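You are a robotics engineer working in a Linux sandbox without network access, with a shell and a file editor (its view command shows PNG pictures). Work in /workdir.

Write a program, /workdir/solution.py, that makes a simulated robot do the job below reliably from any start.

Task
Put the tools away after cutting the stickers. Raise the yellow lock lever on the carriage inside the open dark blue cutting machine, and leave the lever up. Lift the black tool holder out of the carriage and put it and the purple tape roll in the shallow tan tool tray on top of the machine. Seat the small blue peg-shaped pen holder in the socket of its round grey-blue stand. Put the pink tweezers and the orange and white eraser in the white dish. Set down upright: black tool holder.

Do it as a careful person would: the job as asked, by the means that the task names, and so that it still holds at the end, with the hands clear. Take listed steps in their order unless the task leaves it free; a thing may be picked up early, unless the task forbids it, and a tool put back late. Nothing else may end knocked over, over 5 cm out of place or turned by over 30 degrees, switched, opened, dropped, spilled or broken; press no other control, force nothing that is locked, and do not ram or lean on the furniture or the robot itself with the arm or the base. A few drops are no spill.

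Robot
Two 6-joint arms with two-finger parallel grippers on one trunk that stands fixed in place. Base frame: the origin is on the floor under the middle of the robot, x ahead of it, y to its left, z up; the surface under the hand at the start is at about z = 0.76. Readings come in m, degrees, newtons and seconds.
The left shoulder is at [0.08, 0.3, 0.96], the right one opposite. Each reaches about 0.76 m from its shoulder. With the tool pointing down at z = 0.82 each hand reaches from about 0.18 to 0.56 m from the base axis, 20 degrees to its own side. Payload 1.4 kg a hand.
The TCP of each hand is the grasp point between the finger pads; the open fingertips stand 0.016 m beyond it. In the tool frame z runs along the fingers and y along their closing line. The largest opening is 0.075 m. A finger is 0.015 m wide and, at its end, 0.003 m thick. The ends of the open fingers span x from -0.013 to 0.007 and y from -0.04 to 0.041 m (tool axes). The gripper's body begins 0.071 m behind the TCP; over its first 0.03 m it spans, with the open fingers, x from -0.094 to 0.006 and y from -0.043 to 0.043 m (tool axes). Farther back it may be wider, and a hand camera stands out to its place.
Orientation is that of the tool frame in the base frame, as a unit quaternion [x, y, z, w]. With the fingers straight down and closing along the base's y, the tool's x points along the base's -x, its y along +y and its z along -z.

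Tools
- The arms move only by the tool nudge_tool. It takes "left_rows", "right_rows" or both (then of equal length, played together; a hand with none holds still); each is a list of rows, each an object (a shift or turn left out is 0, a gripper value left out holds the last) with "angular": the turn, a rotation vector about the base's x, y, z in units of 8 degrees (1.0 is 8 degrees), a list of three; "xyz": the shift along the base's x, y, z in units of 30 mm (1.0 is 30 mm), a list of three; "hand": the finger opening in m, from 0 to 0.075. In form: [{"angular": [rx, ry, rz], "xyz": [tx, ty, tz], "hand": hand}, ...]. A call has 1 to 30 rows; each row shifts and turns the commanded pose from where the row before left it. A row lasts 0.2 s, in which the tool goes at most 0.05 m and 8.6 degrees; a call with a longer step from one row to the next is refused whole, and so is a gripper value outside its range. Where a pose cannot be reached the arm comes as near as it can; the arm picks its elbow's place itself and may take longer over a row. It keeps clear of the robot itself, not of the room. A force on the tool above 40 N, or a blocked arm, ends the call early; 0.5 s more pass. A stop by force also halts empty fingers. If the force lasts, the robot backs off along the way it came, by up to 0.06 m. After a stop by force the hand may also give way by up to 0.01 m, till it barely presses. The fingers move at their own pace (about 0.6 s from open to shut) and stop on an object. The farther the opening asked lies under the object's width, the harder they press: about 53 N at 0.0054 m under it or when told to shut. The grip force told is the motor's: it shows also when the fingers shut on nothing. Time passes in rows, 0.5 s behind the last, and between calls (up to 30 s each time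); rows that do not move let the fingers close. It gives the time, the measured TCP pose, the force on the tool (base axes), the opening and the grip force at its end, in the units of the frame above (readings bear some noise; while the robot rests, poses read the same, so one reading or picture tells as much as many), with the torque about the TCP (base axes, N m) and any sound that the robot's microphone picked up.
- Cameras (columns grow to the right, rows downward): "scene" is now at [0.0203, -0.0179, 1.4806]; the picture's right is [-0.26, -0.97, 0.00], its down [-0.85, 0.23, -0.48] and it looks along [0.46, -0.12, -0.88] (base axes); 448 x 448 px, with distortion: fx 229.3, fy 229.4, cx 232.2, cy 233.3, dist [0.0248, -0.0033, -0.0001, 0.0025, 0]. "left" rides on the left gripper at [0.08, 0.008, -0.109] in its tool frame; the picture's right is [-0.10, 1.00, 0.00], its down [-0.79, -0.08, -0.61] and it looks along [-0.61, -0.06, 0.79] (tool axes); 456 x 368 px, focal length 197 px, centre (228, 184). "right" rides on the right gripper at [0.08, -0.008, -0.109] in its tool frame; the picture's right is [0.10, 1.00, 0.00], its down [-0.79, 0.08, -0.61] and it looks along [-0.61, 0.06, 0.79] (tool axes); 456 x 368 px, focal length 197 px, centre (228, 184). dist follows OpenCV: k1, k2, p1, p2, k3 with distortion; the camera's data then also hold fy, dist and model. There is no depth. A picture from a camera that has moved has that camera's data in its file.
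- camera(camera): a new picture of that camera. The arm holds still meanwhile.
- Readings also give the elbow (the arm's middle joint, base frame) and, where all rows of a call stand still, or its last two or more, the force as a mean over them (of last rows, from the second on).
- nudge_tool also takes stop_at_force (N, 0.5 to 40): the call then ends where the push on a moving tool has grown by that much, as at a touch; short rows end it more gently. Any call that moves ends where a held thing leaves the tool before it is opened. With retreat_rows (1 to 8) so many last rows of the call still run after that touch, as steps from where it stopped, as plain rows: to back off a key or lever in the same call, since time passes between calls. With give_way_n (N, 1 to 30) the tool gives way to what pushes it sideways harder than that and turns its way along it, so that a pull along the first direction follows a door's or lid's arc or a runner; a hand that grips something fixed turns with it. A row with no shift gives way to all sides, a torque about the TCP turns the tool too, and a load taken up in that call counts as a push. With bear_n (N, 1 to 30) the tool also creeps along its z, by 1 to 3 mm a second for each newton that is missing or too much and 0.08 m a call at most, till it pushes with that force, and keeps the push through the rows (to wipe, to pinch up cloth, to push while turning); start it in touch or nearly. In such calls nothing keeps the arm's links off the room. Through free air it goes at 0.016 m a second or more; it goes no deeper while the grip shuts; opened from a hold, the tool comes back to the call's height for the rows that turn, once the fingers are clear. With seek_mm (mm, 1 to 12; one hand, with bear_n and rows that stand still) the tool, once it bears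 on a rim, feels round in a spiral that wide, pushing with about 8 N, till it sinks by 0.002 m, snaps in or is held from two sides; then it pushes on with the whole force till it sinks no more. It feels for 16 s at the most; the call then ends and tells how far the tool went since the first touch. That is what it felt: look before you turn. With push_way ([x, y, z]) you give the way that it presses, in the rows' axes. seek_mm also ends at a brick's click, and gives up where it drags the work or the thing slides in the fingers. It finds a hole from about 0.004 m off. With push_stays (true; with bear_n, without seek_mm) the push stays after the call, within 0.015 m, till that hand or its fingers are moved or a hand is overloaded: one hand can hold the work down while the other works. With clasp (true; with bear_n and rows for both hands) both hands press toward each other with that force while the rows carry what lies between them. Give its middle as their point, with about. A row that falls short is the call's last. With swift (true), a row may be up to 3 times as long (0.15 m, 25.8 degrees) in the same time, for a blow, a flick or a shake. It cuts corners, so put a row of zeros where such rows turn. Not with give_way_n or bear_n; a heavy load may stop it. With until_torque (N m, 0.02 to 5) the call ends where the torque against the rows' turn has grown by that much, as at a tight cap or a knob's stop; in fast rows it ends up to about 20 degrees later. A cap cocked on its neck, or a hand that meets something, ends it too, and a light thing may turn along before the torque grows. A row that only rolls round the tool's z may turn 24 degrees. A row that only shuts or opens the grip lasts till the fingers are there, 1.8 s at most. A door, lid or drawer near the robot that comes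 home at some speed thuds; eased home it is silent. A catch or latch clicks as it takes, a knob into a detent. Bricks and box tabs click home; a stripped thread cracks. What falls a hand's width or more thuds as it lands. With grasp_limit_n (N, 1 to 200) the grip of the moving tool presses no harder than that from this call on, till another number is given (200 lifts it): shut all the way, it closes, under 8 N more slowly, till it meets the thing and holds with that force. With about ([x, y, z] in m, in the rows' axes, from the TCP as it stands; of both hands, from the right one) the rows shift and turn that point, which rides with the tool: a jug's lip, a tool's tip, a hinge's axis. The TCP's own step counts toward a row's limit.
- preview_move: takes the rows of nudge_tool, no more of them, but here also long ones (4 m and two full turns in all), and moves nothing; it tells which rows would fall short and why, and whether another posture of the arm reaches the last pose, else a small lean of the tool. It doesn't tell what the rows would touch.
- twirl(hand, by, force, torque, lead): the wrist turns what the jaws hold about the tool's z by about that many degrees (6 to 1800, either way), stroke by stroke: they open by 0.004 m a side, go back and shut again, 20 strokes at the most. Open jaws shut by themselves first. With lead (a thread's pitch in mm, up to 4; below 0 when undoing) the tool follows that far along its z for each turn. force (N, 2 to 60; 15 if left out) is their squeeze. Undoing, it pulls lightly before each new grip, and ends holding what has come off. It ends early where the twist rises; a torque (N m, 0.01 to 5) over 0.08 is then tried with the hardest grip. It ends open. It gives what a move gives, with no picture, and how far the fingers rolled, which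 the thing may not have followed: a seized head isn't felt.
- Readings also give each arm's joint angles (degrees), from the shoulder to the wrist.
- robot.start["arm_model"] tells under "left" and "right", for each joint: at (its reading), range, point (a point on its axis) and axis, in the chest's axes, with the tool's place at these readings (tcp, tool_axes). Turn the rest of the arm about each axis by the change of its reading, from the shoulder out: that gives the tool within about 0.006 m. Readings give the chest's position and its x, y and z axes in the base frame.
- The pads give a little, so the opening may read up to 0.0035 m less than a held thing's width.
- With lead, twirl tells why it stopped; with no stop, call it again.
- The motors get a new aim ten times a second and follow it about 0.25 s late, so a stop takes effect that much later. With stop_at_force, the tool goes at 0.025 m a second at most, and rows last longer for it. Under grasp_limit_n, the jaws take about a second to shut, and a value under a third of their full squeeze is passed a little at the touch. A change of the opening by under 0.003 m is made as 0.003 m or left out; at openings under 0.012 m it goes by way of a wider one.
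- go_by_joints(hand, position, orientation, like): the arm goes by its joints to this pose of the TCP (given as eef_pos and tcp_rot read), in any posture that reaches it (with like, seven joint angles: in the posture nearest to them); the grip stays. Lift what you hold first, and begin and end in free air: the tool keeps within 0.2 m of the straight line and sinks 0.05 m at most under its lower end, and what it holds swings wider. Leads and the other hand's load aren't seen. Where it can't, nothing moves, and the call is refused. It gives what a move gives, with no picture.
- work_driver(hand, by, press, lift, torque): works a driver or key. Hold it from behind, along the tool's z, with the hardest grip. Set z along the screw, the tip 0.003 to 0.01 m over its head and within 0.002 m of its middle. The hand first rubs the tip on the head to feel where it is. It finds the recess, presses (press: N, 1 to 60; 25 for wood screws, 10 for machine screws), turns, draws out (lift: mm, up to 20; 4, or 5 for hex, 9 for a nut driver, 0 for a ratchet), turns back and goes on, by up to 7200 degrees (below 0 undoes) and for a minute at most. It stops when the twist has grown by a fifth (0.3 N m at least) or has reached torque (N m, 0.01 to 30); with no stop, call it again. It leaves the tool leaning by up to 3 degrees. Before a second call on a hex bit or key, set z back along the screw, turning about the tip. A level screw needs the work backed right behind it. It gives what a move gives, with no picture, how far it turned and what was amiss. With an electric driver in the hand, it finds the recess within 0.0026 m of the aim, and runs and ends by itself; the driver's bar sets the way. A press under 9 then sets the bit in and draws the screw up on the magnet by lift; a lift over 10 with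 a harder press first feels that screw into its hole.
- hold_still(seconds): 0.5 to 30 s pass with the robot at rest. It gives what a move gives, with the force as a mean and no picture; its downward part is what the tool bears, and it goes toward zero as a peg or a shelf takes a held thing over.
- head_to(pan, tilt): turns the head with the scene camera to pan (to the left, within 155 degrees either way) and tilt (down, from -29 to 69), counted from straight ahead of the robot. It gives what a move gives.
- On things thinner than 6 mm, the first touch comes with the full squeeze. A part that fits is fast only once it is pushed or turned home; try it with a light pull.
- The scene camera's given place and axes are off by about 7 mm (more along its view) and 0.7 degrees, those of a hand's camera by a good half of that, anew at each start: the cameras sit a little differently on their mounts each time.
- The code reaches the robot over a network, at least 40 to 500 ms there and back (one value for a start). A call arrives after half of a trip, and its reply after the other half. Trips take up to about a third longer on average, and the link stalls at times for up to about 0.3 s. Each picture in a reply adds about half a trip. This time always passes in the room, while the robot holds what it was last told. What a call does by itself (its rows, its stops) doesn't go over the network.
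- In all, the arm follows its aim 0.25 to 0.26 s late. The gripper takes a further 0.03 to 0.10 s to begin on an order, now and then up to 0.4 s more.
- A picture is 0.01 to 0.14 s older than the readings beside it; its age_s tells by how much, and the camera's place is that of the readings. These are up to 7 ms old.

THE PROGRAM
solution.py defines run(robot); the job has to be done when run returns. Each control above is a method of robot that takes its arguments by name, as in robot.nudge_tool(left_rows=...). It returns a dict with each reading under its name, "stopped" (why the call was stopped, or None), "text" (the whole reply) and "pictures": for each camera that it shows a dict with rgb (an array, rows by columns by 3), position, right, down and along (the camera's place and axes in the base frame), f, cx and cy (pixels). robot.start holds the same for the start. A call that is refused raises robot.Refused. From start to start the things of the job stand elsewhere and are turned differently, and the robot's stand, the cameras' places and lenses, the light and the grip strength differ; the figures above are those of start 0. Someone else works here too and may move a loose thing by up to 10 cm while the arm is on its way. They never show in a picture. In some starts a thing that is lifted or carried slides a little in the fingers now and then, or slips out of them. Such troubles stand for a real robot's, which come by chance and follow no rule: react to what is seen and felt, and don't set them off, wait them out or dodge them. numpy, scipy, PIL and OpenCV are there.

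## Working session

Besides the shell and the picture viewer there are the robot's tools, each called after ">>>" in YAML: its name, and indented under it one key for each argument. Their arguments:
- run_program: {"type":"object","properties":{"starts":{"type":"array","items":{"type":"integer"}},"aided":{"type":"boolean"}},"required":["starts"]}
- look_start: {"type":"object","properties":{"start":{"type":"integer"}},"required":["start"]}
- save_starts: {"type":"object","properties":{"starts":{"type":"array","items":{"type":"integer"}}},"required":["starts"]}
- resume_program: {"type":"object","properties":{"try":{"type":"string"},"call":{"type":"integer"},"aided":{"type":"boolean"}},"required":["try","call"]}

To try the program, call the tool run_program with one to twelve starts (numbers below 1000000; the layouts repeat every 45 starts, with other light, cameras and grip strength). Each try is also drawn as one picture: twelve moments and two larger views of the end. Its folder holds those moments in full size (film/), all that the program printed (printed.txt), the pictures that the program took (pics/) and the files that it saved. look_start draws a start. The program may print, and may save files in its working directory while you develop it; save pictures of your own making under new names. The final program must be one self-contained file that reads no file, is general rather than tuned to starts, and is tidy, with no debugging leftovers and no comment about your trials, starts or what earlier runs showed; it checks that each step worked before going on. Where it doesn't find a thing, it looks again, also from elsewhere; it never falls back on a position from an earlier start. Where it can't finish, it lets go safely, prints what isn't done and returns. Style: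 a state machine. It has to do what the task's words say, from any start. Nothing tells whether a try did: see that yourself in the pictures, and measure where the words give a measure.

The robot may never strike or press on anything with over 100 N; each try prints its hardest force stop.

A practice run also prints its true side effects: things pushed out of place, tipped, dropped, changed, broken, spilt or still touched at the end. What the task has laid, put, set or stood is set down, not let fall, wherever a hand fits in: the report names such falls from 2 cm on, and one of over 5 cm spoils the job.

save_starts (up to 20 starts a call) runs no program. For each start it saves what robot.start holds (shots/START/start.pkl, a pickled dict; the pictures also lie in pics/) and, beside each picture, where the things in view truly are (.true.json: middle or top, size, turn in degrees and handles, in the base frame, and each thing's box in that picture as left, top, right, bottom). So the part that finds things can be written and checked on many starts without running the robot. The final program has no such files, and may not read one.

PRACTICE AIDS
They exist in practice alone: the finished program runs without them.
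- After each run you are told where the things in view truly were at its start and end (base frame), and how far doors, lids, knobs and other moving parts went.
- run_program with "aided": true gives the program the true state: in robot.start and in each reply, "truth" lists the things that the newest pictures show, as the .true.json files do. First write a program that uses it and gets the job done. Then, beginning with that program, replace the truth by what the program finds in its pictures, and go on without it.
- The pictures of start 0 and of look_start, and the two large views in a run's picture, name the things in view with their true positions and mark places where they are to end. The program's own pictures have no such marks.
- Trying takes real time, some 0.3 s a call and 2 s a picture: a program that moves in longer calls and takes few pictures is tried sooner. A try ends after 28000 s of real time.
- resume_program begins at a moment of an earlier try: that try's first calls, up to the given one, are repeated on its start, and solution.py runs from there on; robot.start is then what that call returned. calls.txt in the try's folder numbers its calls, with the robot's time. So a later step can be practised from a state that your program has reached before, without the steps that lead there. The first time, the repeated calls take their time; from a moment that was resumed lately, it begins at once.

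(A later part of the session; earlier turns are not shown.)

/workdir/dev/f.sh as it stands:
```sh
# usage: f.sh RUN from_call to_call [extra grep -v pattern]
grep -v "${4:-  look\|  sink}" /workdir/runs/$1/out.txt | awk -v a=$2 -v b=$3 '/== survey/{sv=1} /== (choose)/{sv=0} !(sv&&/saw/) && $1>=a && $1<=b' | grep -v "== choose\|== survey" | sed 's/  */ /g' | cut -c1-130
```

```bash
cd /workdir && cat src/p6*.py
```

```text
# ---------------------------------------------------------------- obstacles
# An obstacle is an upright prism: x, y, heading, half length, half width, ring, radius, top.
# It fills all within its radius of a rectangle or, if it is hollow, of a ring round that.

def block(xs, ys, top, place=np.eye(4)):
    middle = apply(place, [np.mean(xs) * MM, np.mean(ys) * MM, 0])
    return (*middle[:2], heading_of(place), (np.ptp(xs) / 2 - 4) * MM, (np.ptp(ys) / 2 - 4) * MM,
            0, 4 * MM, top * MM)


FURNITURE = [
    block((-2000, 2000), (-2000, 2000), 760),                                     # table
    block((-203, -50), (-229, 229), 795.5), block((-60, 140), (-230, 230), 792),  # cover, bed
    block((15, 140), (-230, 230), 886), block((15, 39), (-230, 230), 894),        # tray, its rim
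    block((109, 140), (-230, 230), 894), block((15, 140), (206, 267), 895),
    block((15, 140), (-267, -6), 895), block((22, 125), (-225, -28), 927),        # control panel
    block((-70, 0), (230, 267), 845), block((-45, 140), (230, 267), 895),         # side panels
    block((-70, 0), (-267, -230), 845), block((-45, 140), (-267, -230), 895),
    (*SLEEVE[:2], 0, 0, 0, 0, 13 * MM, 0.8335),
]
ROBOT_STAND = [((-70, 165), (-405, 405), 900), ((0, 130), (240, 360), 1010), ((0, 130), (-360, -240), 1010)]
DISH_SHAPE = np.array([(0, 5), (22, 5), (33, 8), (47, 20), (56, 39), (60, 41)]) * MM


def prisms(sighting):
    """A thing as obstacles."""
    if sighting.kind is DISH:
        return [(*sighting.middle[:2], 0, 0, 0, ring * MM, radius * MM, sighting.floor + top * MM)
                for ring, radius, top in ((0, 40, 6), (48, 8, 15), (53, 5, 27), (57.5, 3, 41))]
    level, rows = frame(yawed(heading_of(sighting.pose))), []
    for part in sighting.kind.all_parts:
        points = apply(inverse(level) @ sighting.pose, part)
        middle, half = (points.min(0) + points.max(0)) / 2, np.ptp(points, axis=0) / 2
        radius = half[:2].min()
        rows.append((*apply(level, middle)[:2], heading_of(level), *(half[:2] - radius), 0, radius,
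                     middle[2] + half[2]))
    return rows


def gaps(poses, spheres, obstacles):
    """For each pose, the distance of each of the spheres that ride on it to the nearest obstacle."""
    x, y, heading, half_length, half_width, ring, radius, top = np.transpose(obstacles)
    points = apply(poses[..., None, :, :], spheres[:, :3])[..., None]
    x, y, above = points[..., 0, :] - x, points[..., 1, :] - y, points[..., 2, :] - top
    cos, sin = np.cos(heading * DEG), np.sin(heading * DEG)
    beside = abs(np.hypot(np.maximum(abs(x * cos + y * sin) - half_length, 0),
                          np.maximum(abs(y * cos - x * sin) - half_width, 0)) - ring) - radius
    distance = np.hypot(np.maximum(beside, 0), np.maximum(above, 0)) + np.minimum(np.maximum(beside, above), 0)
    return distance.min(-1) - spheres[:, 3]


def hand_spheres(arm, opening):
    """Spheres (x, y, z, radius in the tool frame) that cover the hand, its camera and the wrist."""
    fingers = (((-5, 5), 1.5, 14, 2), ((-14, 4), 2, 4, 3), ((-21, 4), 3, -6, 3), ((-35, 2), 7, -25, 6),
               ((-48, 0), 11, -45, 9), ((-62, -30, -2), 13, -63, 11))
    rows = [(x, side * (opening / MM / 2 + y), z, radius)
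            for xs, y, z, radius in fingers for x in xs for side in (-1, 1)]
    rows += [(x, y, -85, 15) for x in (-80, -44, -8) for y in (-32, 0, 32)]
    rows += [(-44, 0, -120, 33), (-44, 0, -165, 33), (-44, 0, -215, 45), (15, 0, -120, 10), (48, 0, -120, 10),
             (82, 8 * arm.sign, -112, 18)]
    return np.array(rows) * MM


# ---------------------------------------------------------------- planning

class Grip:
    """A way to hold a thing, with lengths in mm and angles in degrees.

    The fingers go round it at the opening and shut on its width, with their tips that far above
    its foot and the pad's point over one of the spots along its x. They come from one of the
    sides; a skew from that side is one that a round thing doesn't mind or a light one turns by.
    """

    def __init__(self, width, opening, tips, force, pad=(-1, 0, 9), spots=(0,), sides=(0,),
                 skews=range(0, 360, 10), rolls=(0,), leans=range(-40, 69, 3), cost=0):
        self.width, self.opening, self.force = width * MM, opening * MM, force
        spot, side, skew, lean, roll = np.array(list(product(spots, sides, skews, leans, rolls))).T
        rotation = turn(np.outer(roll, [DEG, 0, 0])) @ aim(0, lean)
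        origin = -rotation @ pad * MM
        corners = cuboid((-7, 7), (-width / 2 - 2, width / 2 + 2), [16])
        origin[:, 2] = tips * MM - (rotation[:, 2] @ corners.T).min(1)
        place = np.outer(spot, [MM, 0, 0])
        self.tools = frame(yawed(side + skew), place) @ frame(rotation, origin)
        self.holds = inverse(frame(yawed(side), place) @ frame(rotation, origin))
        self.costs = cost + (roll / 10) ** 2 + ((spot - spots[0]) / 20) ** 2

    def fits(self, opening):
        """Whether shut fingers with this opening have the thing between them."""
        return 0.4 * self.width < opening < self.width + 4 * MM


ROLLS = (-24, -12, 0, 12, 24)
PEG_GRIPS = [Grip(17.4, 40, 33, 200), Grip(17.4, 29, 33, 200, cost=2)]
SLEEVE_GRIPS = [Grip(17.4, 30, tips, 200, (-1, 0, 10), leans=range(50, 69, 2), cost=cost)
                for tips, cost in ((33, 0), (36, 1.5))]
GRIPS = {
    HOLDER: PEG_GRIPS,
    PEN: PEG_GRIPS,
    TAPE: [Grip(45.5, 66, 1.5, 20), Grip(45.5, 58, 1.5, 20, rolls=(-12, 0, 12), cost=3)],
    TWEEZERS: [Grip(10.5, 27, 0.5, 200, (3, 0, 13), (5, 25, -15, -30), (0, 180), (0,), ROLLS),
               Grip(10.5, 36, 0.5, 200, (3, 0, 13), (5,), (0, 180), (-35, -20, 20, 35), ROLLS, cost=5)],
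    ERASER: [Grip(22.5, 42, 1.5, 20, (-1, 0, 9), (-4, -16, 14), (0, 180), (0,), ROLLS),
             Grip(61, 75, 1.5, 20, (-1, 0, 9), (1,), (90, 270), (0,), (0,), cost=3),
             Grip(22.5, 50, 1.5, 20, (-1, 0, 9), (-4,), (0, 180), (-25, 25), ROLLS, cost=5)],
}


class Load:
    """A thing in the hand: its grip, and its pose in the tool frame."""

    def __init__(self, kind, grip, pose):
        self.kind, self.grip, self.pose = kind, grip, pose

    def spheres(self):
        points = apply(self.pose, self.kind.points[::1 + len(self.kind.points) // 40])
        return np.c_[points, np.full(len(points), 2 * MM)]


def spread(centres, tilts=((0, 0),), shifts=((0, 0),)):
    """Poses round the centres at every heading, tilted about and shifted (mm) along their x and y."""
    rows = np.array([(*centre, *shift, 0, *tilt, 0, heading) for centre, shift, tilt, heading
                     in product(centres, shifts, tilts, range(0, 360, 10))])
    poses = frame(yawed(rows[:, 9]), rows[:, :3]) @ frame(turn(rows[:, 6:9] * DEG), rows[:, 3:6] * MM)
    return poses, np.linalg.norm(rows[:, 6:9], axis=1)


def lowered(poses, points, surface):
    """The poses moved down or up until one of the points touches the surface, a function of places."""
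    points = apply(poses[:, None], points)
    return moved(poses, np.outer((surface(points) - points[..., 2]).max(1), UP))


def dish_goals(kind, things):
    dish = things[DISH]

    def bowl(points):
        radius = np.linalg.norm(points[..., :2] - dish.middle[:2], axis=-1)
        return dish.floor + np.interp(radius, *DISH_SHAPE.T, right=0)

    if kind is TWEEZERS:
        poses = spread([dish.middle], product([0], (-34, -24, -17, -10, 10, 17, 24, 34)),
                       product((-22, 22), (-11, 11)))[0]
    else:
        tilts = [*product((-22, -11, 11, 22), [0]), *product([0], (-44, -33, -22, -11, 0, 11, 22, 33, 44))]
        poses = spread([dish.middle], tilts, [*product([0], (-26, -15, 0, 15, 26)), (-15, 0), (15, 0)])[0]
    poses = lowered(poses, np.linspace(kind.points, kind.points * [0, 1, 1], 12).reshape(-1, 3), bowl)
    falls = np.repeat([0, 7 * MM, 14 * MM], len(poses))
    poses = moved(np.tile(poses, (3, 1, 1)), np.outer(falls, UP))
    costs = (poses[:, 2, 3] - poses[:, 2, 3].min() + falls) / 0.006
    if kind is ERASER and TWEEZERS in things:
        ends = apply((inverse(things[TWEEZERS].pose) @ poses)[:, None], [(-0.03, 0, 0), (0.03, 0, 0)])[..., 1]
        costs += np.maximum(0.025 - abs(ends).min(1) * (ends.prod(1) > 0), 0) / 0.006
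    return poses, costs


def goals(kind, things):
    """The poses in which a thing may be let go where it belongs, and a cost for each."""
    if kind is PEN:
        poses, tilts = spread([things[STAND].pose[:3, 3] + 4 * MM * UP])
        return poses, tilts
    if kind is HOLDER:
        spots = [(x, y, TRAY_FLOOR) for x, y in ((0.07, 0.04), (0.07, 0.16), (0.057, 0.025), (0.057, 0.175))]
        poses, tilts = spread(spots, ((0, 0), (0, -2)))
        return poses, (0.07 - poses[:, 0, 3]) / 0.01 + 2 * tilts
    if kind is TAPE:
        ys = np.array([0.04, 0.07, 0.1, 0.13, 0.16])
        ys = ys[abs(ys - things[HOLDER].middle[1]) > 0.07] if HOLDER in things else ys
        poses, tilts = spread([(0.072, y, TRAY_FLOOR) for y in ys], product([0], (-26, -19, -12, -6, 0)))
        return lowered(poses, kind.points, lambda points: TRAY_FLOOR), (tilts / 12) ** 2
    return dish_goals(kind, things)


def spare_places(kind, things, arm):
    """Free places to put a thing down on the way, from which this arm can take it on."""
    spots = [(-0.29, y, TABLE) for y in np.arange(-0.24, 0.25, 0.06)]
    spots += [(-0.14, y, COVER_TOP) for y in np.arange(-0.15, 0.16, 0.06) if kind is not PEN]
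    others = np.reshape([thing.middle for thing in things.values() if thing.kind is not kind], (-1, 3))
    spots = [spot for spot in spots if (np.linalg.norm(others - spot, axis=1) > 0.1).all()]
    poses = spread(spots)[0]
    away = (poses[:, :3, 3] - arm.shoulder) * [1, 1, 0]
    askew = np.cross(unit(away), poses[:, :3, 0])[:, 2] * (kind in (TWEEZERS, ERASER))
    return poses, ((np.linalg.norm(away, axis=1) - 0.45) / 0.08) ** 2 + 3 * askew ** 2


def raised(arm, poses, height):
    """The poses lifted, and drawn in a little toward the shoulder so as to stay within reach."""
    inward = unit((arm.shoulder - poses[..., :3, 3]) * [1, 1, 0])
    return moved(poses, height * (UP + 0.2 * inward))


def withdrawn(pose, length):
    """The pose moved up and back along the fingers."""
    return moved(pose, length * unit(UP - pose[:3, 2]))


def rate(arm, poses, opening, obstacles):
    """What speaks against each tool pose: obstacles, a strained arm, a poor view. Inf rules it out."""
    costs = np.full(len(poses), np.inf)
    within = np.linalg.norm(apply(poses, WRIST) - arm.shoulder, axis=1) < 0.625
    spheres = hand_spheres(arm, opening)
    scale = np.clip(spheres[:, 3], 2 * MM, 6 * MM)
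    near = np.nonzero(within & (poses[:, 2, 2] < 0))[0]
    room = gaps(poses[near], spheres, obstacles) / scale
    near, room = near[room.min(1) > -0.3], room[room.min(1) > -0.3]
    if len(near):
        poses, hovering = poses[near], raised(arm, poses[near], 0.04)
        angles, reached = arm.solve(poses, arm.facing(poses))
        above, reached_above = arm.solve(hovering, angles)
        marks = apply(inverse(hovering @ arm.mount)[:, None], np.r_[MACHINE.start, MACHINE.end])
        in_view = (abs(marks[..., :2]) < 0.95 * marks[..., 2:]).all(-1).sum(1)
        lean = np.arccos(np.minimum(-poses[:, 2, 2], 1)) / DEG
        cost = (np.exp(-room) @ scale / (2 * MM) + np.maximum(arm.strain(angles), arm.strain(above))
                + 2 * np.exp(-in_view / 8) + ((lean - 25) / 30) ** 2)
        costs[near] = np.where(reached & reached_above, cost, np.inf)
    return costs


def viewpoints(arm, point, obstacles):
    """Tool poses from which the hand's camera sees the point from well above, and a cost for each."""
    heading, lean, back = np.array(list(product(range(0, 360, 15), range(10, 71, 12), (0.06, 0.12, 0.19, 0.27)))).T
    height = max(point[2] + 0.12, 0.93 if arm.oriented else 1.0)
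    poses = frame(aim(heading, lean), [*point[:2], height] - yawed(heading)[:, :, 0] * back[:, None])
    down = unit(apply(inverse(poses @ arm.mount), point))[:, 1]
    room = gaps(poses, hand_spheres(arm, 0.075), obstacles).min(1)
    return poses, (rate(arm, poses, 0.075, obstacles) + 10 * back + (np.maximum(down - 0.1, -0.1) / 0.4) ** 2
                   + 10 * (abs(down) > 0.55) + 20 * np.maximum(1 - room / 0.03, 0))


def alike(poses, pose):
    """Which of the poses are turned nearly like this one."""
    return np.linalg.norm(twist_between(poses, pose)[:, :3], axis=1) < 25 * DEG


def plan_poke(arms, first, last, obstacles):
    """The arm and the tool's axes that suit best for moving the shut fingertips between two points."""
    rotations = aim(*np.array(list(product(range(-45, -14, 5), range(49, 68, 3)))).T)
    starts, ends = (frame(rotations, point - rotations @ [0, 0, 0.016]) for point in (first, last))
    awkward = 6 * abs(twist_between(starts, frame(aim(-20, 55)))[:, :3]).sum(1)
    costs = [rate(arm, starts, 0, obstacles) + rate(arm, ends, 0, FURNITURE[:1]) + awkward for arm in arms]
    side, number = np.unravel_index(np.argmin(costs), np.shape(costs))
    return arms[side], rotations[number]


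def plan_release(arm, load, targets, obstacles):
    """The cost and the tool pose of the best way to set the load down at one of the targets."""
    order = np.argsort(targets[1])
    least, best = np.inf, None
    for batch in np.array_split(order, 1 + len(order) // 500):
        if targets[1][batch[0]] + 1 < least:
            poses = targets[0][batch] @ inverse(load.pose)
            costs = targets[1][batch] + rate(arm, poses, load.grip.width + 8 * MM, obstacles)
            if costs.min() < least:
                least, best = costs.min(), poses[costs.argmin()]
    return least, best


class Plan:
    """Which arm takes a thing, with which tool pose in the thing's frame, and the load that it then has."""

    def __init__(self, arm, tool, load):
        self.arm, self.tool, self.load = arm, tool, load


def plan_grasp(arms, sighting, targets, obstacles, target_obstacles, failures):
    """The best plan for taking a thing so that it can be set down at one of the targets, or None.

    It shuns tool poses like those that have failed, and fingertips beyond the table's edge.
    """
    options = []
    for arm, grip in product(arms, SLEEVE_GRIPS if sighting.in_sleeve else GRIPS[sighting.kind]):
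        poses = sighting.pose @ grip.tools
        tips = apply(poses[:, None], cuboid([0], np.array([-0.5, 0.5]) * grip.opening / MM, [16]))
        overhang = ((tips[..., 0] < TABLE_EDGE + 5 * MM) & (tips[..., 2] < TABLE + 0.01)).any(1)
        costs = (grip.costs + rate(arm, poses, grip.opening, obstacles) + 6 * overhang
                 + sum(3 * alike(poses, failure) for failure in failures))
        options += [(costs[i], Plan(arm, grip.tools[i], Load(sighting.kind, grip, grip.holds[i])))
                    for i in np.nonzero(costs < np.inf)[0]]
    least, best, tried = np.inf, None, set()
    for cost, plan in sorted(options, key=lambda option: option[0]):
        key = (plan.arm, plan.load.grip, *np.round(plan.load.pose[:3, 2], 2))
        if key not in tried and cost + 1 < least:
            tried.add(key)
            total = cost + plan_release(plan.arm, plan.load, targets, target_obstacles)[0]
            if total < least:
                least, best = total, plan
    return best


def plan_route(arm, angles, spheres, obstacles):
    """Postures that take the hand to these joint angles, no higher than it needs to keep clear."""
    ends = np.array([arm.angles, angles])
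    poses = arm.as_true(ends)[0]
    best, route = -np.inf, None
    for height in (0, 0.86, 0.9, 0.94, 0.98, 1.02, 1.06, 1.1):
        raised = arm.solve(moved(poses, np.outer(np.maximum(height - poses[:, 2, 3], 0), UP)), ends)[0]
        corners = np.array([ends[0], *raised, ends[1]])
        room = gaps(arm.as_true(np.linspace(corners[:-1], corners[1:], 24, axis=1))[0], spheres, obstacles).min(-1)
        margin = min(room[1].min() - 0.025, room[0].min() - min(room[0, 0], 0.025) + 3 * MM,
                     room[2].min() - min(room[2, -1], 0.025) + 3 * MM)
        if margin > best:
            best, route = margin, corners[1:]
        if margin >= 0:
            break
    if best < -0.02:
        raise Setback(f"the {arm.side} arm has no clear way there")
    return route
```

```bash
cd /workdir && cat src/p3*.py src/p5*.py
```

```text
# ---------------------------------------------------------------- the machine and the hand
# All places are in the machine's frame: x into the machine from the axis of the
# carriage's sleeve, y to the left from its middle, z up from the floor.

TABLE = 0.76
TABLE_EDGE = -0.38
COVER_TOP = 0.7955
TRAY_FLOOR = 0.886
SLEEVE = np.array([0.0, 0.010, 0.804])
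LEVER_PIVOT = np.array([0.013, -0.0045, 0.0])
LEVER_OPEN = 75
WRIST = np.array([-0.044, 0.0, -0.165])

MACHINE = Edges([
    (-65.6, 225, 795.7, -65.6, -225, 795.7, 0.87, -0.08, 0.19, 0),        # cover, hinge side
    (-202.7, 208, 795, -202.7, -208, 795, 0.79, 0.19, -0.34, 1),          # cover, orange strip
    (-195, 229.1, 795.5, -78, 229.1, 795.5, 0.3, -0.14, 0.21, 0),         # cover, ends
    (-78, -228.8, 795.5, -195, -228.8, 795.5, 0.3, -0.14, 0.21, 0),
    (-181, 173.2, 795.8, -79, 173.2, 795.8, 0.53, 0, -0.03, 1),           # cover, white lines
    (-181, -172.7, 795.8, -79, -172.7, 795.8, 0.53, 0, -0.03, 1),
    (-42.7, 215, 792, -42.7, -215, 792, -0.94, 0.03, -0.04, 0),           # bed
    (28.4, 150, 805.2, 28.4, -150, 805.2, 1.09, -0.02, 0.02, 1),          # feed rod
    (13.3, 210, 876, 13.3, -210, 876, -0.55, 0.04, -0.13, 0),             # housing, lip
    (22.8, 210, 893.2, 22.8, -20, 893.2, -0.79, 0.04, -0.09, 0),          # housing, top
    (14.1, 230.8, 806, 14.1, 230.8, 872, -0.43, -0.09, 0.14, 0),          # side panels
    (14.1, -229.9, 872, 14.1, -229.9, 806, -0.62, -0.09, 0.17, 0),
    (22, 231.6, 894, 112, 231.6, 894, -0.32, -0.09, 0.18, 0),
    (107.5, 192, 887, 107.5, 8, 887, 0.65, 0.12, -0.17, 0),               # tray, back
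    (-29, 182, 801.7, -29, 222, 801.7, 0.6, -0.02, 0.02, 0),              # mat guides
    (-29, -222, 801.7, -29, -182, 801.7, 0.6, -0.02, 0.02, 0),
    (23.3, -45, 905.2, 23.3, -215, 905.2, -0.82, 0.04, -0.07, 0),         # control panel
], blocks=[
    (-13, -12, 800, 13, 24, 853), (17, -16, 818, 36, 35, 866), (17, -228, 879, 34, 228, 891),
    (-29, 233, 760, 120, 266, 891), (-29, -266, 760, 120, -233, 891), (-54, 233, 760, 0, 266, 834),
    (-54, -266, 760, 0, -233, 834), (27, -222, 897, 116, -32, 904),
])

MACHINE_PARTS = [cuboid((-203, -60), (-229, 229), (785, 796)),
                 np.r_[cuboid((-65, 140), (-266, 266), (760, 840)), cuboid((-40, 140), (-266, 266), [895])],
                 cuboid((22, 125), (-225, -28), (895, 927))]


def finger_edges(opening):
    """The outline of both fingers in the tool frame, as the hand's camera sees it."""
    rows = []
    for start, end, contrast in (((-42.4, 1.7, -25.4), (-10.9, -0.2, 9.6), -1),
                                 ((7.2, 18.1, -40.8), (6.6, 4.5, -5.9), 1),
                                 ((6.8, 4.5, 0.6), (6.9, 1.6, 14.4), 1)):
        start, end = np.array([start, end]) + [0, opening / MM / 2, 0]
        rows.append((*start, *end, contrast, 0, 0, 0))
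        rows.append((*end * [1, -1, 1], *start * [1, -1, 1], contrast, 0, 0, 0))
    return Edges(rows)


def hand_parts(opening):
    """The gripper's body and its two fingers as convex parts in the tool frame."""
    sections = (((-10, 7), (0, 2), [16]), ((-22, 7), (0, 5), [-4]),
                ((-52, 7), (0, 20), [-42]), ((-70, 7), (0, 24), [-70]))
    finger = np.concatenate([cuboid(*section) for section in sections]) + [0, opening / 2, 0]
    return [cuboid((-94, 8), (-47, 47), (-85, -69)), finger, finger * [1, -1, 1]]


def top_view(picture, camera, height, xs, ys):
    """The picture laid on a level plane: its layers, and where they are valid."""
    pixels = picture.pixels(np.stack([*np.meshgrid(xs, ys, indexing="ij"),
                                      np.full((len(xs), len(ys)), height)], -1), camera)
    return sample(cv2.GaussianBlur(picture.layers, (0, 0), 0.7), pixels), picture.shows(pixels, 0)


def tints(layers):
    """Light, and the red and blue tints relative to it."""
    light = layers[..., 0]
    return light, layers[..., 1] / (light + 10), layers[..., 2] / (light + 10)


def find_machine(picture):
    """The robot's base in the machine's frame, found by the blue cover; None if it isn't seen."""
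    grid = np.arange(-1.1, 1.1, 0.01)
    candidates = []
    for heading in range(-90, 91, 3):
        base = frame(yawed(-heading))
        layers, valid = top_view(picture, base @ picture.pose, COVER_TOP, grid, grid)
        light, red, blue = tints(layers)
        cover = (valid & (blue > 0.1) & (red < 0.02) & (light > 25)).astype(np.float32)
        merit = cv2.blur(cover, (45, 13)) * 2.5 - cv2.blur(cover, (51, 19)) * 2.5 * 0.9
        row, column = np.unravel_index(merit.argmax(), merit.shape)
        candidates.append((merit.max(), heading, moved(base, [-0.134 - grid[row], -grid[column], 0])))
    middle = np.array([-0.08, 0.0, 0.82])
    for _, _, base in sorted(candidates, reverse=True)[:4]:
        match = search(MACHINE, picture, base @ picture.pose, doubt_of((1, 1, 2.5), 12), middle)
        if match.score > 0.5 and match.count > 60:
            base = match.camera @ inverse(picture.pose)
            level = yawed(heading_of(base))
            return frame(level, (middle - level @ apply(inverse(base), middle)) * [1, 1, 0])
    return None


# ---------------------------------------------------------------- the loose things

class Colour:
    """A range of hue (degrees from red toward blue), of saturation and of light.

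    A faint colour is one that the machine has too, so it only counts beside the machine.
    """

    def __init__(self, hue=(-180, 180), saturation=(0, 9), light=(15, 999), faint=False):
        self.ranges, self.faint = np.array([hue, saturation, light], float), faint

    def mask(self, picture):
        light, red, blue = tints(cv2.GaussianBlur(picture.layers, (0, 0), 0.8))
        values = np.dstack([np.arctan2(blue, red) / DEG, np.hypot(red, blue), light])
        mask = ((values >= self.ranges[:, 0]) & (values <= self.ranges[:, 1])).all(2) & ~picture.blind
        return mask & ~picture.covered(MACHINE_PARTS, picture.pose, 1) if self.faint else mask


class Kind:
    """How a thing looks and can rest. Its frame has z up and the origin under its middle.

    Its parts have one of the colours; its trim, if any, is a second colour with parts of its
    own. A rest is a tilt about y (degrees), the origin's height (mm) and whether the heading shows.
    Least is the fit that a sighting needs where the thing isn't known to be.
    """

    def __init__(self, name, colours, parts, trim=None, rests=((0, 0, False),), least=0.65):
        self.name, self.colours, self.parts, self.trim, self.rests = name, colours, parts, trim, rests
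        self.least = least
        self.coloured = np.concatenate(parts)
        self.all_parts = parts + (trim[1] if trim else [])
        self.points = np.concatenate(self.all_parts)


PEG_TOP = [lathe((13.5, 29.5), (13.5, 32)), lathe((8.7, 32), (8.7, 48.7), (7.6, 50))]
PEG_BARREL = [lathe((8.5, 29.5), (8.5, 13.5), (6, 9), (4.5, 0))]
PEG_RESTS = ((0, 0, False), (73, 4.3, True), (105, 21.5, True))

HOLDER = Kind("black tool holder", [Colour(saturation=(0, 0.1), light=(5, most)) for most in (42, 60, 85)],
              PEG_TOP + [lathe((8, 29.5), (8, 6.5), (5.2, 0))], None, PEG_RESTS)
PEN = Kind("pen holder",
           [Colour((85, 112), (0.3, 9)), Colour((65, 104), (0.13, 9), faint=True),
            Colour((60, 125), (0.1, 9), faint=True)],
           PEG_TOP, (Colour(saturation=(0, 0.11), light=(30, 999)), PEG_BARREL), PEG_RESTS, 0.55)
TAPE = Kind("tape roll", [Colour((55, 90), (0.12, 0.5), (30, 999))], [lathe((22.7, 0), (22.7, 15))])
STAND = Kind("stand", [Colour((138, 180), (0.08, 0.35), (22, 999))],
             [lathe((30, 0), (30, 3), (14, 10)), lathe((13.5, 10), (13.5, 30))])
DISH = Kind("dish", [Colour(saturation=(0, 0.08), light=(85, 999)), Colour(saturation=(0, 0.08), light=(120, 999))],
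            [lathe((30, 0), (50, 18), (60, 38), (59, 41))])
TWEEZERS = Kind("tweezers", [Colour((3, 42), (0.16, 9), (30, 999))],
                [np.r_[cuboid([-63], (-4.5, 4.5), (0, 2)), cuboid([20], (-5.5, 5.5), (0, 5)),
                       cuboid([51], (-2, 2), (0, 6))]],
                (Colour(saturation=(0, 0.15), light=(50, 999)), [cuboid((53, 63), (0, 4), (0, 6))]),
                ((0, 0, True),), 0.5)
ERASER = Kind("eraser", [Colour((-62, -20), (0.48, 9), (28, 999)), Colour((-48, -20), (0.36, 9), (75, 999))],
              [cuboid((-29, 8), (-11.3, 11.3), (0, 12))],
              (Colour(saturation=(0, 0.15), light=(60, 999)), [cuboid((10, 31), (-10, 10), (0, 11))]),
              ((0, 0, True),), 0.5)

# Level surfaces from the highest down: height, then the ranges of x and y.
SURFACES = ((TRAY_FLOOR, (0.035, 0.112), (-0.01, 0.21)), (0.894, (0.013, 0.14), (-0.265, 0.265)),
            (COVER_TOP, (-0.203, -0.06), (-0.229, 0.229)), (0.792, (-0.06, 0.14), (-0.23, 0.23)),
            (TABLE, (TABLE_EDGE - 0.03, 0.15), (-0.65, 0.65)))


class Sighting:
    """A thing's pose in the machine's frame, the height that it rests on, and how well it fitted."""

    def __init__(self, kind, pose, floor, score):
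        self.kind, self.pose, self.floor, self.score = kind, pose, floor, score
        self.middle = apply(pose, (kind.points.min(0) + kind.points.max(0)) / 2)
        self.upright = pose[2, 2] > 0.9
        self.in_sleeve = floor == SLEEVE[2]

    def abreast_of(self, earlier, picture):
        """This sighting without a small shift along the view, which shows poorly from low down."""
        along = unit((self.middle - picture.pose[:3, 3]) * [1, 1, 0])
        shift = along @ (earlier.middle - self.middle)
        return Sighting(self.kind, moved(self.pose, along * shift * (abs(shift) < 0.025)), self.floor, self.score)


def centroid(mask):
    return np.argwhere(mask).mean(0)[::-1]


def fit_blob(kind, picture, blob, trim, window, surfaces):
    """The resting pose in which the thing covers the blob best."""
    corner = np.array([window[1].start, window[0].start])
    seen, open_view = centroid(blob) + corner, ~picture.blind[window]

    def attempt(rest, heading):
        rotation = yawed(heading) @ turn([0, rest[0] * DEG, 0])
        middle = rotation @ kind.coloured.mean(0) + UP * rest[1] * MM
        for floor, xs, ys in surfaces:
            x, y, height = picture.hits(seen, floor + middle[2])
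            if xs[0] < x < xs[1] and ys[0] < y < ys[1]:
                break
        else:
            return Sighting(kind, frame(), TABLE, 0.0), heading, rest
        pose = frame(rotation, [x - middle[0], y - middle[1], floor + rest[1] * MM])
        for _ in range(3):
            camera = inverse(pose) @ picture.pose
            drawn = picture.covered([kind.coloured], camera, window=window) & open_view
            if drawn.any():
                shift = picture.hits(seen, height) - picture.hits(centroid(drawn) + corner, height)
                pose = moved(pose, np.clip(shift, -0.03, 0.03))
        score = (drawn & blob).sum() / (drawn | blob).sum()
        if kind.trim:
            expected = picture.covered(kind.trim[1], camera, window=window) & open_view & ~drawn
            score *= 1 - 0.4 * (expected & ~trim).sum() / (expected.sum() + 0.2 * blob.sum())
        score *= 0.5 + 0.5 * picture.shows(picture.pixels(kind.points, camera), 0).mean()
        return Sighting(kind, pose, floor, score), heading, rest

    def best(attempts):
        return max(attempts, key=lambda result: result[0].score)

    sighting, heading, rest = best(attempt(rest, heading) for rest in kind.rests
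                                   for heading in range(0, 360 if rest[2] else 1, 12))
    if rest[2] and sighting.score > 0.25:
        sighting = best(attempt(rest, heading + step) for step in np.arange(-9, 9.1, 1.5))[0]
    return sighting


def sightings(kind, picture, surfaces=SURFACES):
    """All places where the picture seems to show the thing, the best first."""
    trim = (kind.trim[0] if kind.trim else Colour()).mask(picture)
    size = np.linalg.norm(np.ptp(kind.coloured, axis=0))
    found = []
    for colour in kind.colours:
        if any(sighting.score > 0.75 for sighting in found):
            break
        mask = cv2.morphologyEx(colour.mask(picture).astype(np.uint8), cv2.MORPH_CLOSE, np.ones((3, 3)))
        for contour in cv2.findContours(mask, cv2.RETR_LIST, cv2.CHAIN_APPROX_SIMPLE)[0]:
            middle, radius = cv2.minEnclosingCircle(contour)
            depth = apply(inverse(picture.pose), picture.hits(np.array(middle), TABLE + 0.02))[2]
            share = 2 * (radius + 0.5) * min(depth, 1.2) / picture.focal[0] / size
            if radius < 1.2 or not 0.25 < share < 8 or cv2.contourArea(contour, True) > 0:
                continue
            (x, y), reach = np.round(middle).astype(int), int(3 * radius + 6)
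            window = np.s_[max(y - reach, 0):y + reach, max(x - reach, 0):x + reach]
            blob = cv2.fillConvexPoly(np.zeros_like(mask), cv2.convexHull(contour), 1)[window] > 0
            blob &= ~picture.blind[window]
            if (mask[window] & blob).sum() > 0.4 * blob.sum():
                found.append(fit_blob(kind, picture, blob, trim[window], window, surfaces))
    distinct = []
    for sighting in sorted(found, key=lambda sighting: -sighting.score):
        if sighting.score > 0.3 and all(np.linalg.norm(sighting.middle - s.middle) > 0.03 for s in distinct):
            distinct.append(sighting)
    return distinct


def level(height):
    """One endless level surface."""
    return ((height, (-9, 9), (-9, 9)),)


LEVER_COLOUR = Colour((-85, -52), (0.25, 9), (25, 999))
LEVER_PARTS = [cuboid((-13.7, -2), (-6.9, -2.1), (840, 848.7)), cuboid((-14.5, 0), (-8.3, -0.7), (835.7, 840.7))]
CARRIAGE = Outline([cuboid((17, 22), (-14, 33), (817.5, 865.5))], (0.7, 0, 0))


def lever_angle(picture, shift):
    """How far the lock lever stands open (degrees), given the carriage's shift along y; None if unseen."""
    parts = LEVER_PARTS + [cuboid((0, 13), (-8.3, -0.7), (835.7, 840.7))]
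    camera = moved(picture.pose, [0, -shift, 0])
    near = picture.covered([cuboid((-16, 18), (-36, 2), (832, 852))], camera, 2)
    yellow = LEVER_COLOUR.mask(picture) & near
    fits = []
    for angle in range(0, LEVER_OPEN + 1, 5):
        swing = twisted(frame(), np.r_[UP * angle * DEG, 0, 0, 0], LEVER_PIVOT)
        drawn = picture.covered([apply(swing, part) for part in parts], camera) & ~picture.blind
        fits.append(((drawn & yellow).sum() / max((drawn | yellow).sum(), 1), angle))
    return max(fits)[1] if max(fits)[0] > 0.3 else None


def in_tray(place):
    return (abs(place[:2] - [0.074, 0.1]) < [0.025, 0.095]).all()


def stands_in_tray(picture, place):
    """Whether the black holder's upright outline shows about at this place in the tray."""
    camera = moved(picture.pose, -np.r_[place[:2], TRAY_FLOOR])
    match = search(Outline(HOLDER.parts, (-0.5, 0, 0)), picture, camera, doubt_of(0, (4, 4, 1.5)), np.zeros(3))
    trace("  holder match %.2f" % match.score, match.count, match.twist[3:] * 1e3)  # dev
    return match.score > 0.5 and match.count > 10


def seen_in_dish(kind, picture, dish):
    """Whether most of the thing's colour shows inside the dish's rim."""
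    inside = picture.covered([apply(dish.pose, lathe((58, 40)))], picture.pose)
    colour = np.any([colour.mask(picture) for colour in kind.colours], axis=0)
    resting = moved(dish.pose, 0.015 * UP)
    area = np.mean([picture.covered([apply(resting @ frame(yawed(heading)), kind.coloured)], picture.pose).sum()
                    for heading in (0, 45, 90, 135)])
    return (colour & inside).sum() > 0.25 * area
```

```bash
cd /workdir && dev/f.sh 015_start12 20 200 "  sink" | head -170
```

```text
 20 53 look left True 0.89 239 [-0.1 -0. -0. -0.6 -0.6 -0.2]
 20 53 carriage 0.56 22 0.3
 25 60 look left True 0.88 232 [ 0.1 -0.1 -0.2 -0.5 -0.7 -0. ]
 25 60 carriage 0.57 23 0.2
 28 65 stretch [1. 2.6 0. 0.3 0.1 0. ]
 29 70 SETBACK the left arm was stopped: stopped in row 20 (left hand): the force on the tool passed its limit at 40 N (the readin
 29 70 == recover lever
 30 71 reset [ 0. 0.8 2.2 0.4 0.1 -0.1]
 35 86 == unlock lever
 37 96 travelled -20/67 [-86.8 15.2 904.3] [-0.2 0.1 -0. -1. -2.5 0. ]
 38 96 look left True 1.00 209 [-0.1 -0.1 0.2 1.6 2.1 0.5]
 41 100 look left True 0.91 243 [-0. 0. -0.3 -0.9 -2.5 0.1]
 41 100 carriage 0.67 33 -2.1
 41 100 lever angle 45
 43 104 look left True 0.88 210 [-0. -0.1 -0.2 -0.1 -0.8 0.6]
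 43 104 carriage 0.63 24 -2.1
 48 110 look left True 0.89 208 [-0.1 0. -0. -0. 0.1 -0.2]
 48 110 carriage 0.59 22 -1.8
 54 122 look left True 0.91 239 [ 0.1 0.1 -0.1 -0.2 -0.2 -0.4]
 54 122 carriage 0.63 27 -2.0
 54 122 lever angle 50
 56 126 look left True 0.87 207 [-0. -0. -0.1 -0.1 -0.7 0.3]
 56 126 carriage 0.56 22 -2.0
 61 132 look left True 0.89 210 [-0. 0. -0.1 -0.3 -0.4 -0.3]
 61 132 carriage 0.63 24 -2.0
 67 146 look left True 0.89 233 [ 0.5 1.2 0.1 -5. 1.7 -8.8]
 67 146 carriage 0.63 26 -2.4
 67 146 lever angle 45
 69 150 look left True 0.89 234 [-0.3 -0.7 -0.2 2.5 -1.2 5.5]
 69 150 carriage 0.65 28 -2.0
 74 157 look left True 0.89 208 [-0.1 0. -0. 0.2 -0.2 -0.1]
 74 157 carriage 0.62 24 -1.6
 79 170 SETBACK the lock lever did not open
 79 170 == recover lever
 84 184 == unlock lever
 86 194 travelled -20/67 [-86.8 13.4 904.3] [ 0.1 0.4 0. -1.9 -0.3 -2.2]
 87 194 look left True 1.00 213 [-0. -0.1 0.3 1.8 2. 0.7]
 90 198 look left True 0.90 239 [ 0. -0. -0.2 -0.9 -2.2 0.5]
 90 198 carriage 0.68 34 -2.3
 90 198 lever angle 75
 90 198 == approach black tool holder
 90 198 plan left -20/64
 90 198 == extract black tool holder
 91 201 travelled -20/64 [-53.9 11. 870.3] [-0.2 -0.5 0. 0.8 -0.7 1.2]
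 93 203 look left True 0.89 228 [-0. -0. 0. 0.1 0.1 0.2]
 93 203 carriage 0.60 28 -2.2
 95 206 look left True 0.89 226 [-0. -0. 0. -0.6 -0.6 0.3]
 95 206 carriage 0.65 28 -1.9
100 213 look left True 0.87 187 [ 0. 0.1 -0. -2.6 -0.7 -0.1]
103 217 closing [ 0.1 -0. -0. 0.3 -0.1 1.9]
104 219 closed 16.6 [-0.1 -0.2 -0.2 -0.7 -1.2 1.5]
105 222 lifted [-0.1 0.1 -0.1 0.3 0.1 17.7]
106 226 SLIDE? tool xyz, tilt [-0.5 3.5 4.7 1.4] w 16.6
106 226 == carry black tool holder
106 226 == put_aside black tool holder
107 232 travelled -20/64 [-157.7 155. 886.8] [-0.1 0.1 0. -0.1 -0. 1.7]
108 232 load err [-3.9 1.7 0.2] tilt est 0.1 true 1 w 16.6
108 232 look left True 0.99 201 [-0.2 -0.2 0. 1.5 -1.1 1.3]
110 235 load err [-2.8 1.2 0.4] tilt est 1.1 true 2 w 16.6
110 235 look left True 0.62 133 [-0. -0. 0.1 0.3 0.1 1.1]
123 260 == approach black tool holder
125 271 travelled -15/34 [-198. 165.5 940.5] [ 0. 0.3 -0.2 -1.2 0.1 -2.5]
127 272 look left True 1.00 209 [-0.1 -0. 0.2 1.9 1.8 -0.2]
127 272 saw black tool holder 0.73 [-121 145 811] hd 160 LYING err [12.8 -4.2]
127 272 SETBACK there is no way to take the black tool holder
127 272 == recover black tool holder
131 285 == approach black tool holder
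133 294 travelled -15/34 [-179.1 160.3 930.5] [-0.1 0.2 0. -1.2 0.5 -1.1]
134 294 look left True 1.00 214 [ 0. 0.1 0. 0.4 0.5 -0.2]
134 294 saw black tool holder 0.81 [-120 145 811] hd 165 LYING err [13.6 -3.8]
134 294 SETBACK there is no way to take the black tool holder
134 294 == recover black tool holder
138 306 == approach black tool holder
140 315 travelled -15/34 [-178.4 160.8 930.5] [-0.1 0.6 -0.1 -1.1 -1.2 -3. ]
141 315 look left True 1.00 212 [-0.1 0. -0.1 -0.2 -0.2 0.2]
141 315 saw black tool holder 0.83 [-121 145 811] hd 164 LYING err [13.1 -4. ]
141 315 SETBACK there is no way to take the black tool holder
141 315 == recover black tool holder
145 327 == approach black tool holder
147 337 travelled -15/34 [-178.9 160.5 930.5] [-0.1 -0.1 -0.1 1.2 -0.7 -1. ]
148 337 look left True 1.00 212 [-0.1 -0. 0.1 0.3 -0. 0.5]
148 337 saw black tool holder 0.86 [-121 145 811] hd 158 LYING err [12.5 -3.8]
148 337 SETBACK there is no way to take the black tool holder
148 337 == recover black tool holder
152 348 == approach black tool holder
154 358 travelled -15/34 [-179.4 160.7 930.5] [-0.1 -0. 0.1 -1.2 -0.4 -0.8]
155 358 look left True 1.00 214 [ 0.1 0. -0.1 0.1 0.2 -0.1]
155 358 saw black tool holder 0.74 [-113 143 807] hd 162 LYING err [21.4 -6.3]
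155 358 plan left -18/51
156 365 travelled -18/51 [-146.9 152.4 876.9] [ 0.2 0.4 0.3 -0.3 -0.2 0.6]
158 366 look left True 0.95 200 [-0.1 -0.1 -0.1 -0.5 -2. 0.4]
158 366 not seen black tool holder 0.33 [-127.6 -189.2 807.1]
158 366 SETBACK the black tool holder is not where it was
158 366 == recover black tool holder
162 378 == approach black tool holder
162 378 == hunt black tool holder
164 388 travelled -15/34 [-170.6 158.2 930. ] [-0.3 -0.1 -0.3 0.6 -2.1 -1.6]
166 389 look left True 0.99 211 [-0. 0.1 0.1 0.2 1.7 -0.3]
166 389 saw black tool holder 0.80 [-111 142 807] hd 159 LYING err [23. -7.2]
166 389 == approach black tool holder
167 389 look left True 0.99 210 [-0. 0. -0. 0.2 -0.1 0. ]
167 389 saw black tool holder 0.79 [-113 142 807] hd 159 LYING err [20.9 -6.6]
167 389 plan left -21/51
168 397 travelled -21/51 [-146.9 153.3 876.9] [ 0. 0.6 0.1 -0.7 0.3 -4.6]
170 399 look left True 0.95 203 [-0. 0. 0. -0.1 -1.6 0. ]
170 399 not seen black tool holder 0.44 [-136.2 -186.2 807.1]
170 399 SETBACK the black tool holder is not where it was
170 399 == recover black tool holder
174 410 == approach black tool holder
174 410 == hunt black tool holder
176 420 travelled -15/34 [-171.1 157.9 930. ] [ 0.2 0.3 -0.1 -1.2 1.2 -1.5]
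178 421 look left True 0.99 210 [-0.1 0.1 0.1 0. 1.9 0.1]
178 421 saw black tool holder 0.87 [-121 145 811] hd 164 LYING err [12.9 -4.1]
178 421 == approach black tool holder
179 421 look left True 0.99 210 [-0. 0. -0. 0.1 -0.1 0.1]
179 421 saw black tool holder 0.87 [-121 145 811] hd 162 LYING err [12.6 -3.9]
179 421 SETBACK there is no way to take the black tool holder
179 421 == recover black tool holder
183 434 == approach tape roll
184 442 travelled -0/34 [-235.8 450.9 930. ] [-0.2 0.2 0.2 -1.8 0.1 -2.4]
185 442 look left True 0.94 99 [-0.3 0.3 -0. -1.6 -1.5 -1.5]
185 442 saw tape roll 0.94 [-174 451 768] hd 0 err [2.1 1.3]
185 442 plan left -20/57/r12
186 446 travelled -20/57/r12 [-192.9 448.8 841.1] [ 0.1 0.6 0.1 -1.5 -0.5 -3.5]
188 448 look left False 0.41 38 [0. 0. 0. 0. 0. 0.]
188 448 saw tape roll 0.91 [-173 454 768] hd 0 err [2.6 3.8]
188 448 == grasp tape roll
190 450 look left True 0.70 64 [-0.2 0. -0.1 -0.5 -0.6 -0.4]
190 450 saw tape roll 0.90 [-170 453 768] hd 0 err [6.1 2.9]
195 459 closing [ 0.6 -0.9 -0.2 2.7 0.9 2. ]
196 464 closed 0.0 [ 0.9 -2.4 -1.1 7.5 1.1 7.4]
197 466 SETBACK the fingers did not get the tape roll
197 466 == recover tape roll
```

```bash
cd /workdir && ls runs/015_start12 runs/015_start12/film; dev/f.sh 015_start12 100 125 "xxxx"; sed -n 24,32p runs/015_start12/calls.txt | cut -c1-200; grep -h "SLIDE" runs/01[45]*/out.txt | sed 's/  */ /g'; cat dev/tail.py
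```

```text
runs/015_start12:
calls.txt
film
film.png
log.pkl
out.txt
pics
printed.txt
solution.py

runs/015_start12/film:
00_0s.png
01_48s.png
02_94s.png
03_184s.png
04_282s.png
05_375s.png
06_458s.png
07_547s.png
08_636s.png
09_779s.png
10_926s.png
11_1035s.png
100 213 look left True 0.87 187 [ 0. 0.1 -0. -2.6 -0.7 -0.1]
103 217 closing [ 0.1 -0. -0. 0.3 -0.1 1.9]
104 219 closed 16.6 [-0.1 -0.2 -0.2 -0.7 -1.2 1.5]
105 222 lifted [-0.1 0.1 -0.1 0.3 0.1 17.7]
106 226 SLIDE? tool xyz, tilt [-0.5 3.5 4.7 1.4] w 16.6
106 226 == carry black tool holder
106 226 == put_aside black tool holder
107 232 travelled -20/64 [-157.7 155. 886.8] [-0.1 0.1 0. -0.1 -0. 1.7]
108 232 load err [-3.9 1.7 0.2] tilt est 0.1 true 1 w 16.6
108 232 look left True 0.99 201 [-0.2 -0.2 0. 1.5 -1.1 1.3]
110 235 load err [-2.8 1.2 0.4] tilt est 1.1 true 2 w 16.6
110 235 look left True 0.62 133 [-0. -0. 0.1 0.3 0.1 1.1]
114 242 sink [-0.1 -0.8 -0.1 2.4 0.8 2.9]
115 244 sink [-0.2 -1. -0.2 2.9 0. 5.9]
123 260 == approach black tool holder
125 271 travelled -15/34 [-198. 165.5 940.5] [ 0. 0.3 -0.2 -1.2 0.1 -2.5]
24 60.1 s nudge_tool
25 60.5 s camera
26 62.1 s nudge_tool
27 63.6 s nudge_tool
28 65.1 s nudge_tool
29 70.3 s nudge_tool
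30 71.4 s go_by_joints
31 74.1 s nudge_tool
32 80.9 s nudge_tool
106 226 SLIDE? tool xyz, tilt [-0.5 3.5 4.7 1.4] w 16.6
217 509 SLIDE? tool xyz, tilt [42. -4.2 15.3 -0.8] w 0.0
279 646 SLIDE? tool xyz, tilt [-0.4 3.7 -2.4 0.5] w 45.0
314 727 SLIDE? tool xyz, tilt [ 1.6 -2.6 -7.7 -1. ] w 45.5
316 730 SLIDE? tool xyz, tilt [-33.7 10.3 -6.5 3.7] w 45.5
317 732 SLIDE? tool xyz, tilt [ 5.3 3.4 -11. -1.4] w 45.5
318 736 SLIDE? tool xyz, tilt [ 4.5 3.1 -14.6 8.4] w 45.5
397 912 SLIDE? tool xyz, tilt [-2.4 -0.2 4.9 -0.7] w 9.1
400 920 SLIDE? tool xyz, tilt [-2.7 -2. 5.7 -0. ] w 9.1
 46 96 SLIDE? tool xyz, tilt [-0.2 -2.9 0. -0.3] w 16.7
150 337 SLIDE? tool xyz, tilt [-5.8 3. 0.3 0.7] w 16.7
153 341 SLIDE? tool xyz, tilt [-0.3 -3.5 -1.7 0.6] w 16.7
190 415 SLIDE? tool xyz, tilt [-2.8 -0.8 8.9 0.7] w 9.1
191 419 SLIDE? tool xyz, tilt [-4.6 4.9 8.8 -0.4] w 9.1
333 696 SLIDE? tool xyz, tilt [15.4 3. -2.1 -0.8] w 61.2
 99 177 SLIDE? tool xyz, tilt [11.4 -4.9 0.5 -0.5] w 42.9
100 183 SLIDE? tool xyz, tilt [11.9 -3.5 -7.9 0.3] w 42.9
172 304 SLIDE? tool xyz, tilt [-3. -1.7 3.5 7.2] w 16.5
214 408 SLIDE? tool xyz, tilt [16.7 2.2 -9.1 0.5] w 8.9
215 415 SLIDE? tool xyz, tilt [12.5 -0.1 -9. 1.3] w 8.9
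217 417 SLIDE? tool xyz, tilt [ 13. -0.8 -9.9 -13.2] w 8.9
218 419 SLIDE? tool xyz, tilt [ 12.7 -1.1 -10.5 -17.3] w 8.9
187 371 SLIDE? tool xyz, tilt [ 5.8 0.1 -2.3 7.5] w 21.5
188 378 SLIDE? tool xyz, tilt [ 4.2 -2.4 -2.7 -8.8] w 21.5


# ---- development only
import pickle as _pickle, time as _time
np.set_printoptions(precision=1, suppress=True, linewidth=170)
_R = None
NAMES = {HOLDER:'contour holder',TAPE:'washi tape',PEN:'pen holder',TWEEZERS:'craft tweezers',ERASER:'eraser',STAND:'holder stand',DISH:'sorting dish'}
class _Rec:
    def __init__(s, robot):
        s._r=robot; s.start=robot.start; s.Refused=robot.Refused; s.L=[('start',{},robot.start)]; s.truth={}; s.t=0; s.M=None; s.old=[]
        import os
        if os.path.exists('/workdir/dev/replay.txt'):
            r,n=open('/workdir/dev/replay.txt').read().split(); s.old=_pickle.load(open(f'/workdir/runs/{r}/log.pkl','rb'))[:int(n)+1]; s.start=s.old[0][2]; s.L=[s.old[0]]
        s.note(s.start); s.out=open('out.txt','w'); s.job=None
    def note(s,o):
        s.fresh=[]
        for t in o.get('truth',[]) or []:
            if 'centre' in t or 'centre' not in s.truth.get(t['name'],{}): s.truth[t['name']]=t; s.fresh.append(t['name'])
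        h=s.truth.get('craft plotter')
        if h and 'centre' in h and s.M is None:
            a=np.radians(h['yaw']+90); s.M=frame(yawed(h['yaw']+90),np.array([*h['centre'][:2],0])-yawed(h['yaw']+90)@[.032,0,0])
    def __getattr__(s,n):
        def f(**kw):
            if len(s.L)<len(s.old):
                assert s.old[len(s.L)][0]==n,(len(s.L),n,s.old[len(s.L)][0]); o=s.old[len(s.L)][2]
                if isinstance(o,str): s.L.append((n,kw,o)); raise s.Refused(o)
            else:
                try: o=getattr(s._r,n)(**kw)
                except s.Refused as e: s.L.append((n,kw,str(e))); raise
            s.L.append((n,kw,o)); s.note(o); s.t=o.get('t',s.t)
            if 'heard' in o.get('text',''): trace('  heard',o['text'].split('heard')[1][:60].strip())
            if n=='camera' and s.job and s.job.arm and s.job.arm.side==kw['camera']:
                a=s.job.arm; o['est']=dict(mount=a.mount,load=a.load and (a.load.kind.name,a.load.pose),cast=a.cast,pose=a.pose,opening=a.opening)
                if a.load and NAMES[a.load.kind] in s.fresh and s.M is not None:
                    t=s.truth[NAMES[a.load.kind]]; P=a.pose@a.load.pose; e=Sighting(a.load.kind,P,0,0).middle-apply(inverse(s.M),t['centre'])
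                    trace('  load err',e*1e3,'tilt est %.1f true'%np.degrees(np.arccos(min(1,P[2,2]))),t['tilt'],'w %.1f'%(a.opening*1e3))
            return o
        return f
def trace(*a):
    if _R: print('%3d %4.0f'%(len(_R.L)-1,_R.t),*a,file=_R.out,flush=True)
def note_look(a,p):
    if _R and 'est' in _R.L[-1][2]: _R.L[-1][2]['est'].update(pose=a.pose,sure=p.sure,load=a.load and (a.load.kind.name,a.load.pose))
def note_move(a):
    if _R and a.load and NAMES[a.load.kind] in _R.fresh and _R.M is not None and 'centre' in _R.truth[NAMES[a.load.kind]]:
        t=_R.truth[NAMES[a.load.kind]]; P=a.pose@a.load.pose; e=np.r_[a.pose[:3,:3].T@(apply(inverse(_R.M),t['centre'])-Sighting(a.load.kind,P,0,0).middle)*1e3,t['tilt']-np.degrees(np.arccos(min(1,P[2,2])))]
        if abs(e-getattr(a.load,'was',0)).max()>4: trace('  SLIDE? tool xyz, tilt',e,'w %.1f'%(a.opening*1e3))
        a.load.was=e
def fmt(a,b): return twist_between(a,b)*([1/DEG]*3+[1e3]*3)
def describe(P):
    z=P[:3,2]; h=np.degrees(np.arctan2(-P[0,1],P[1,1])); l=np.degrees(np.arctan2(z[:2]@[np.cos(h*DEG),np.sin(h*DEG)],-z[2])); return '%.0f/%.0f'%(h,l)+('/r%.0f'%np.degrees(np.arcsin(P[2,1])) if abs(P[2,1])>.05 else '')
def trace_thing(job,s):
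    t=_R.truth.get(NAMES[s.kind]) if _R else None; e=''
    if t and _R.M is not None and ('centre' in t or 'top' in t): e='err %s'%((s.middle-apply(inverse(_R.M),t.get('centre',t.get('top'))))[:2]*1e3)
    trace('  saw',s.kind.name,'%.2f'%s.score,np.round(s.middle*1e3).astype(int),'hd %.0f'%heading_of(s.pose),'' if s.upright else 'LYING',e)
def run(robot):
    global _R
    _R=_Rec(robot); t0=_time.process_time()
    try:
        _R.job=Job(_R); _R.job.run()
    except Exception:
        import traceback; trace(traceback.format_exc()); raise
    finally:
        trace('cpu %.0f'%(_time.process_time()-t0))
        if _R.M is not None:
            for k,n in NAMES.items():
                t=_R.truth.get(n,{})
                if 'centre' in t: trace('last',n,np.round(apply(inverse(_R.M),t['centre'])*1e3),t.get('tilt'))
        _pickle.dump(_R.L,open('log.pkl','wb'))
```

```bash
cd /workdir && python dev/show.py 015_start12 0 25 41 108 110 127 158 && echo ok
```

```text
ok
```

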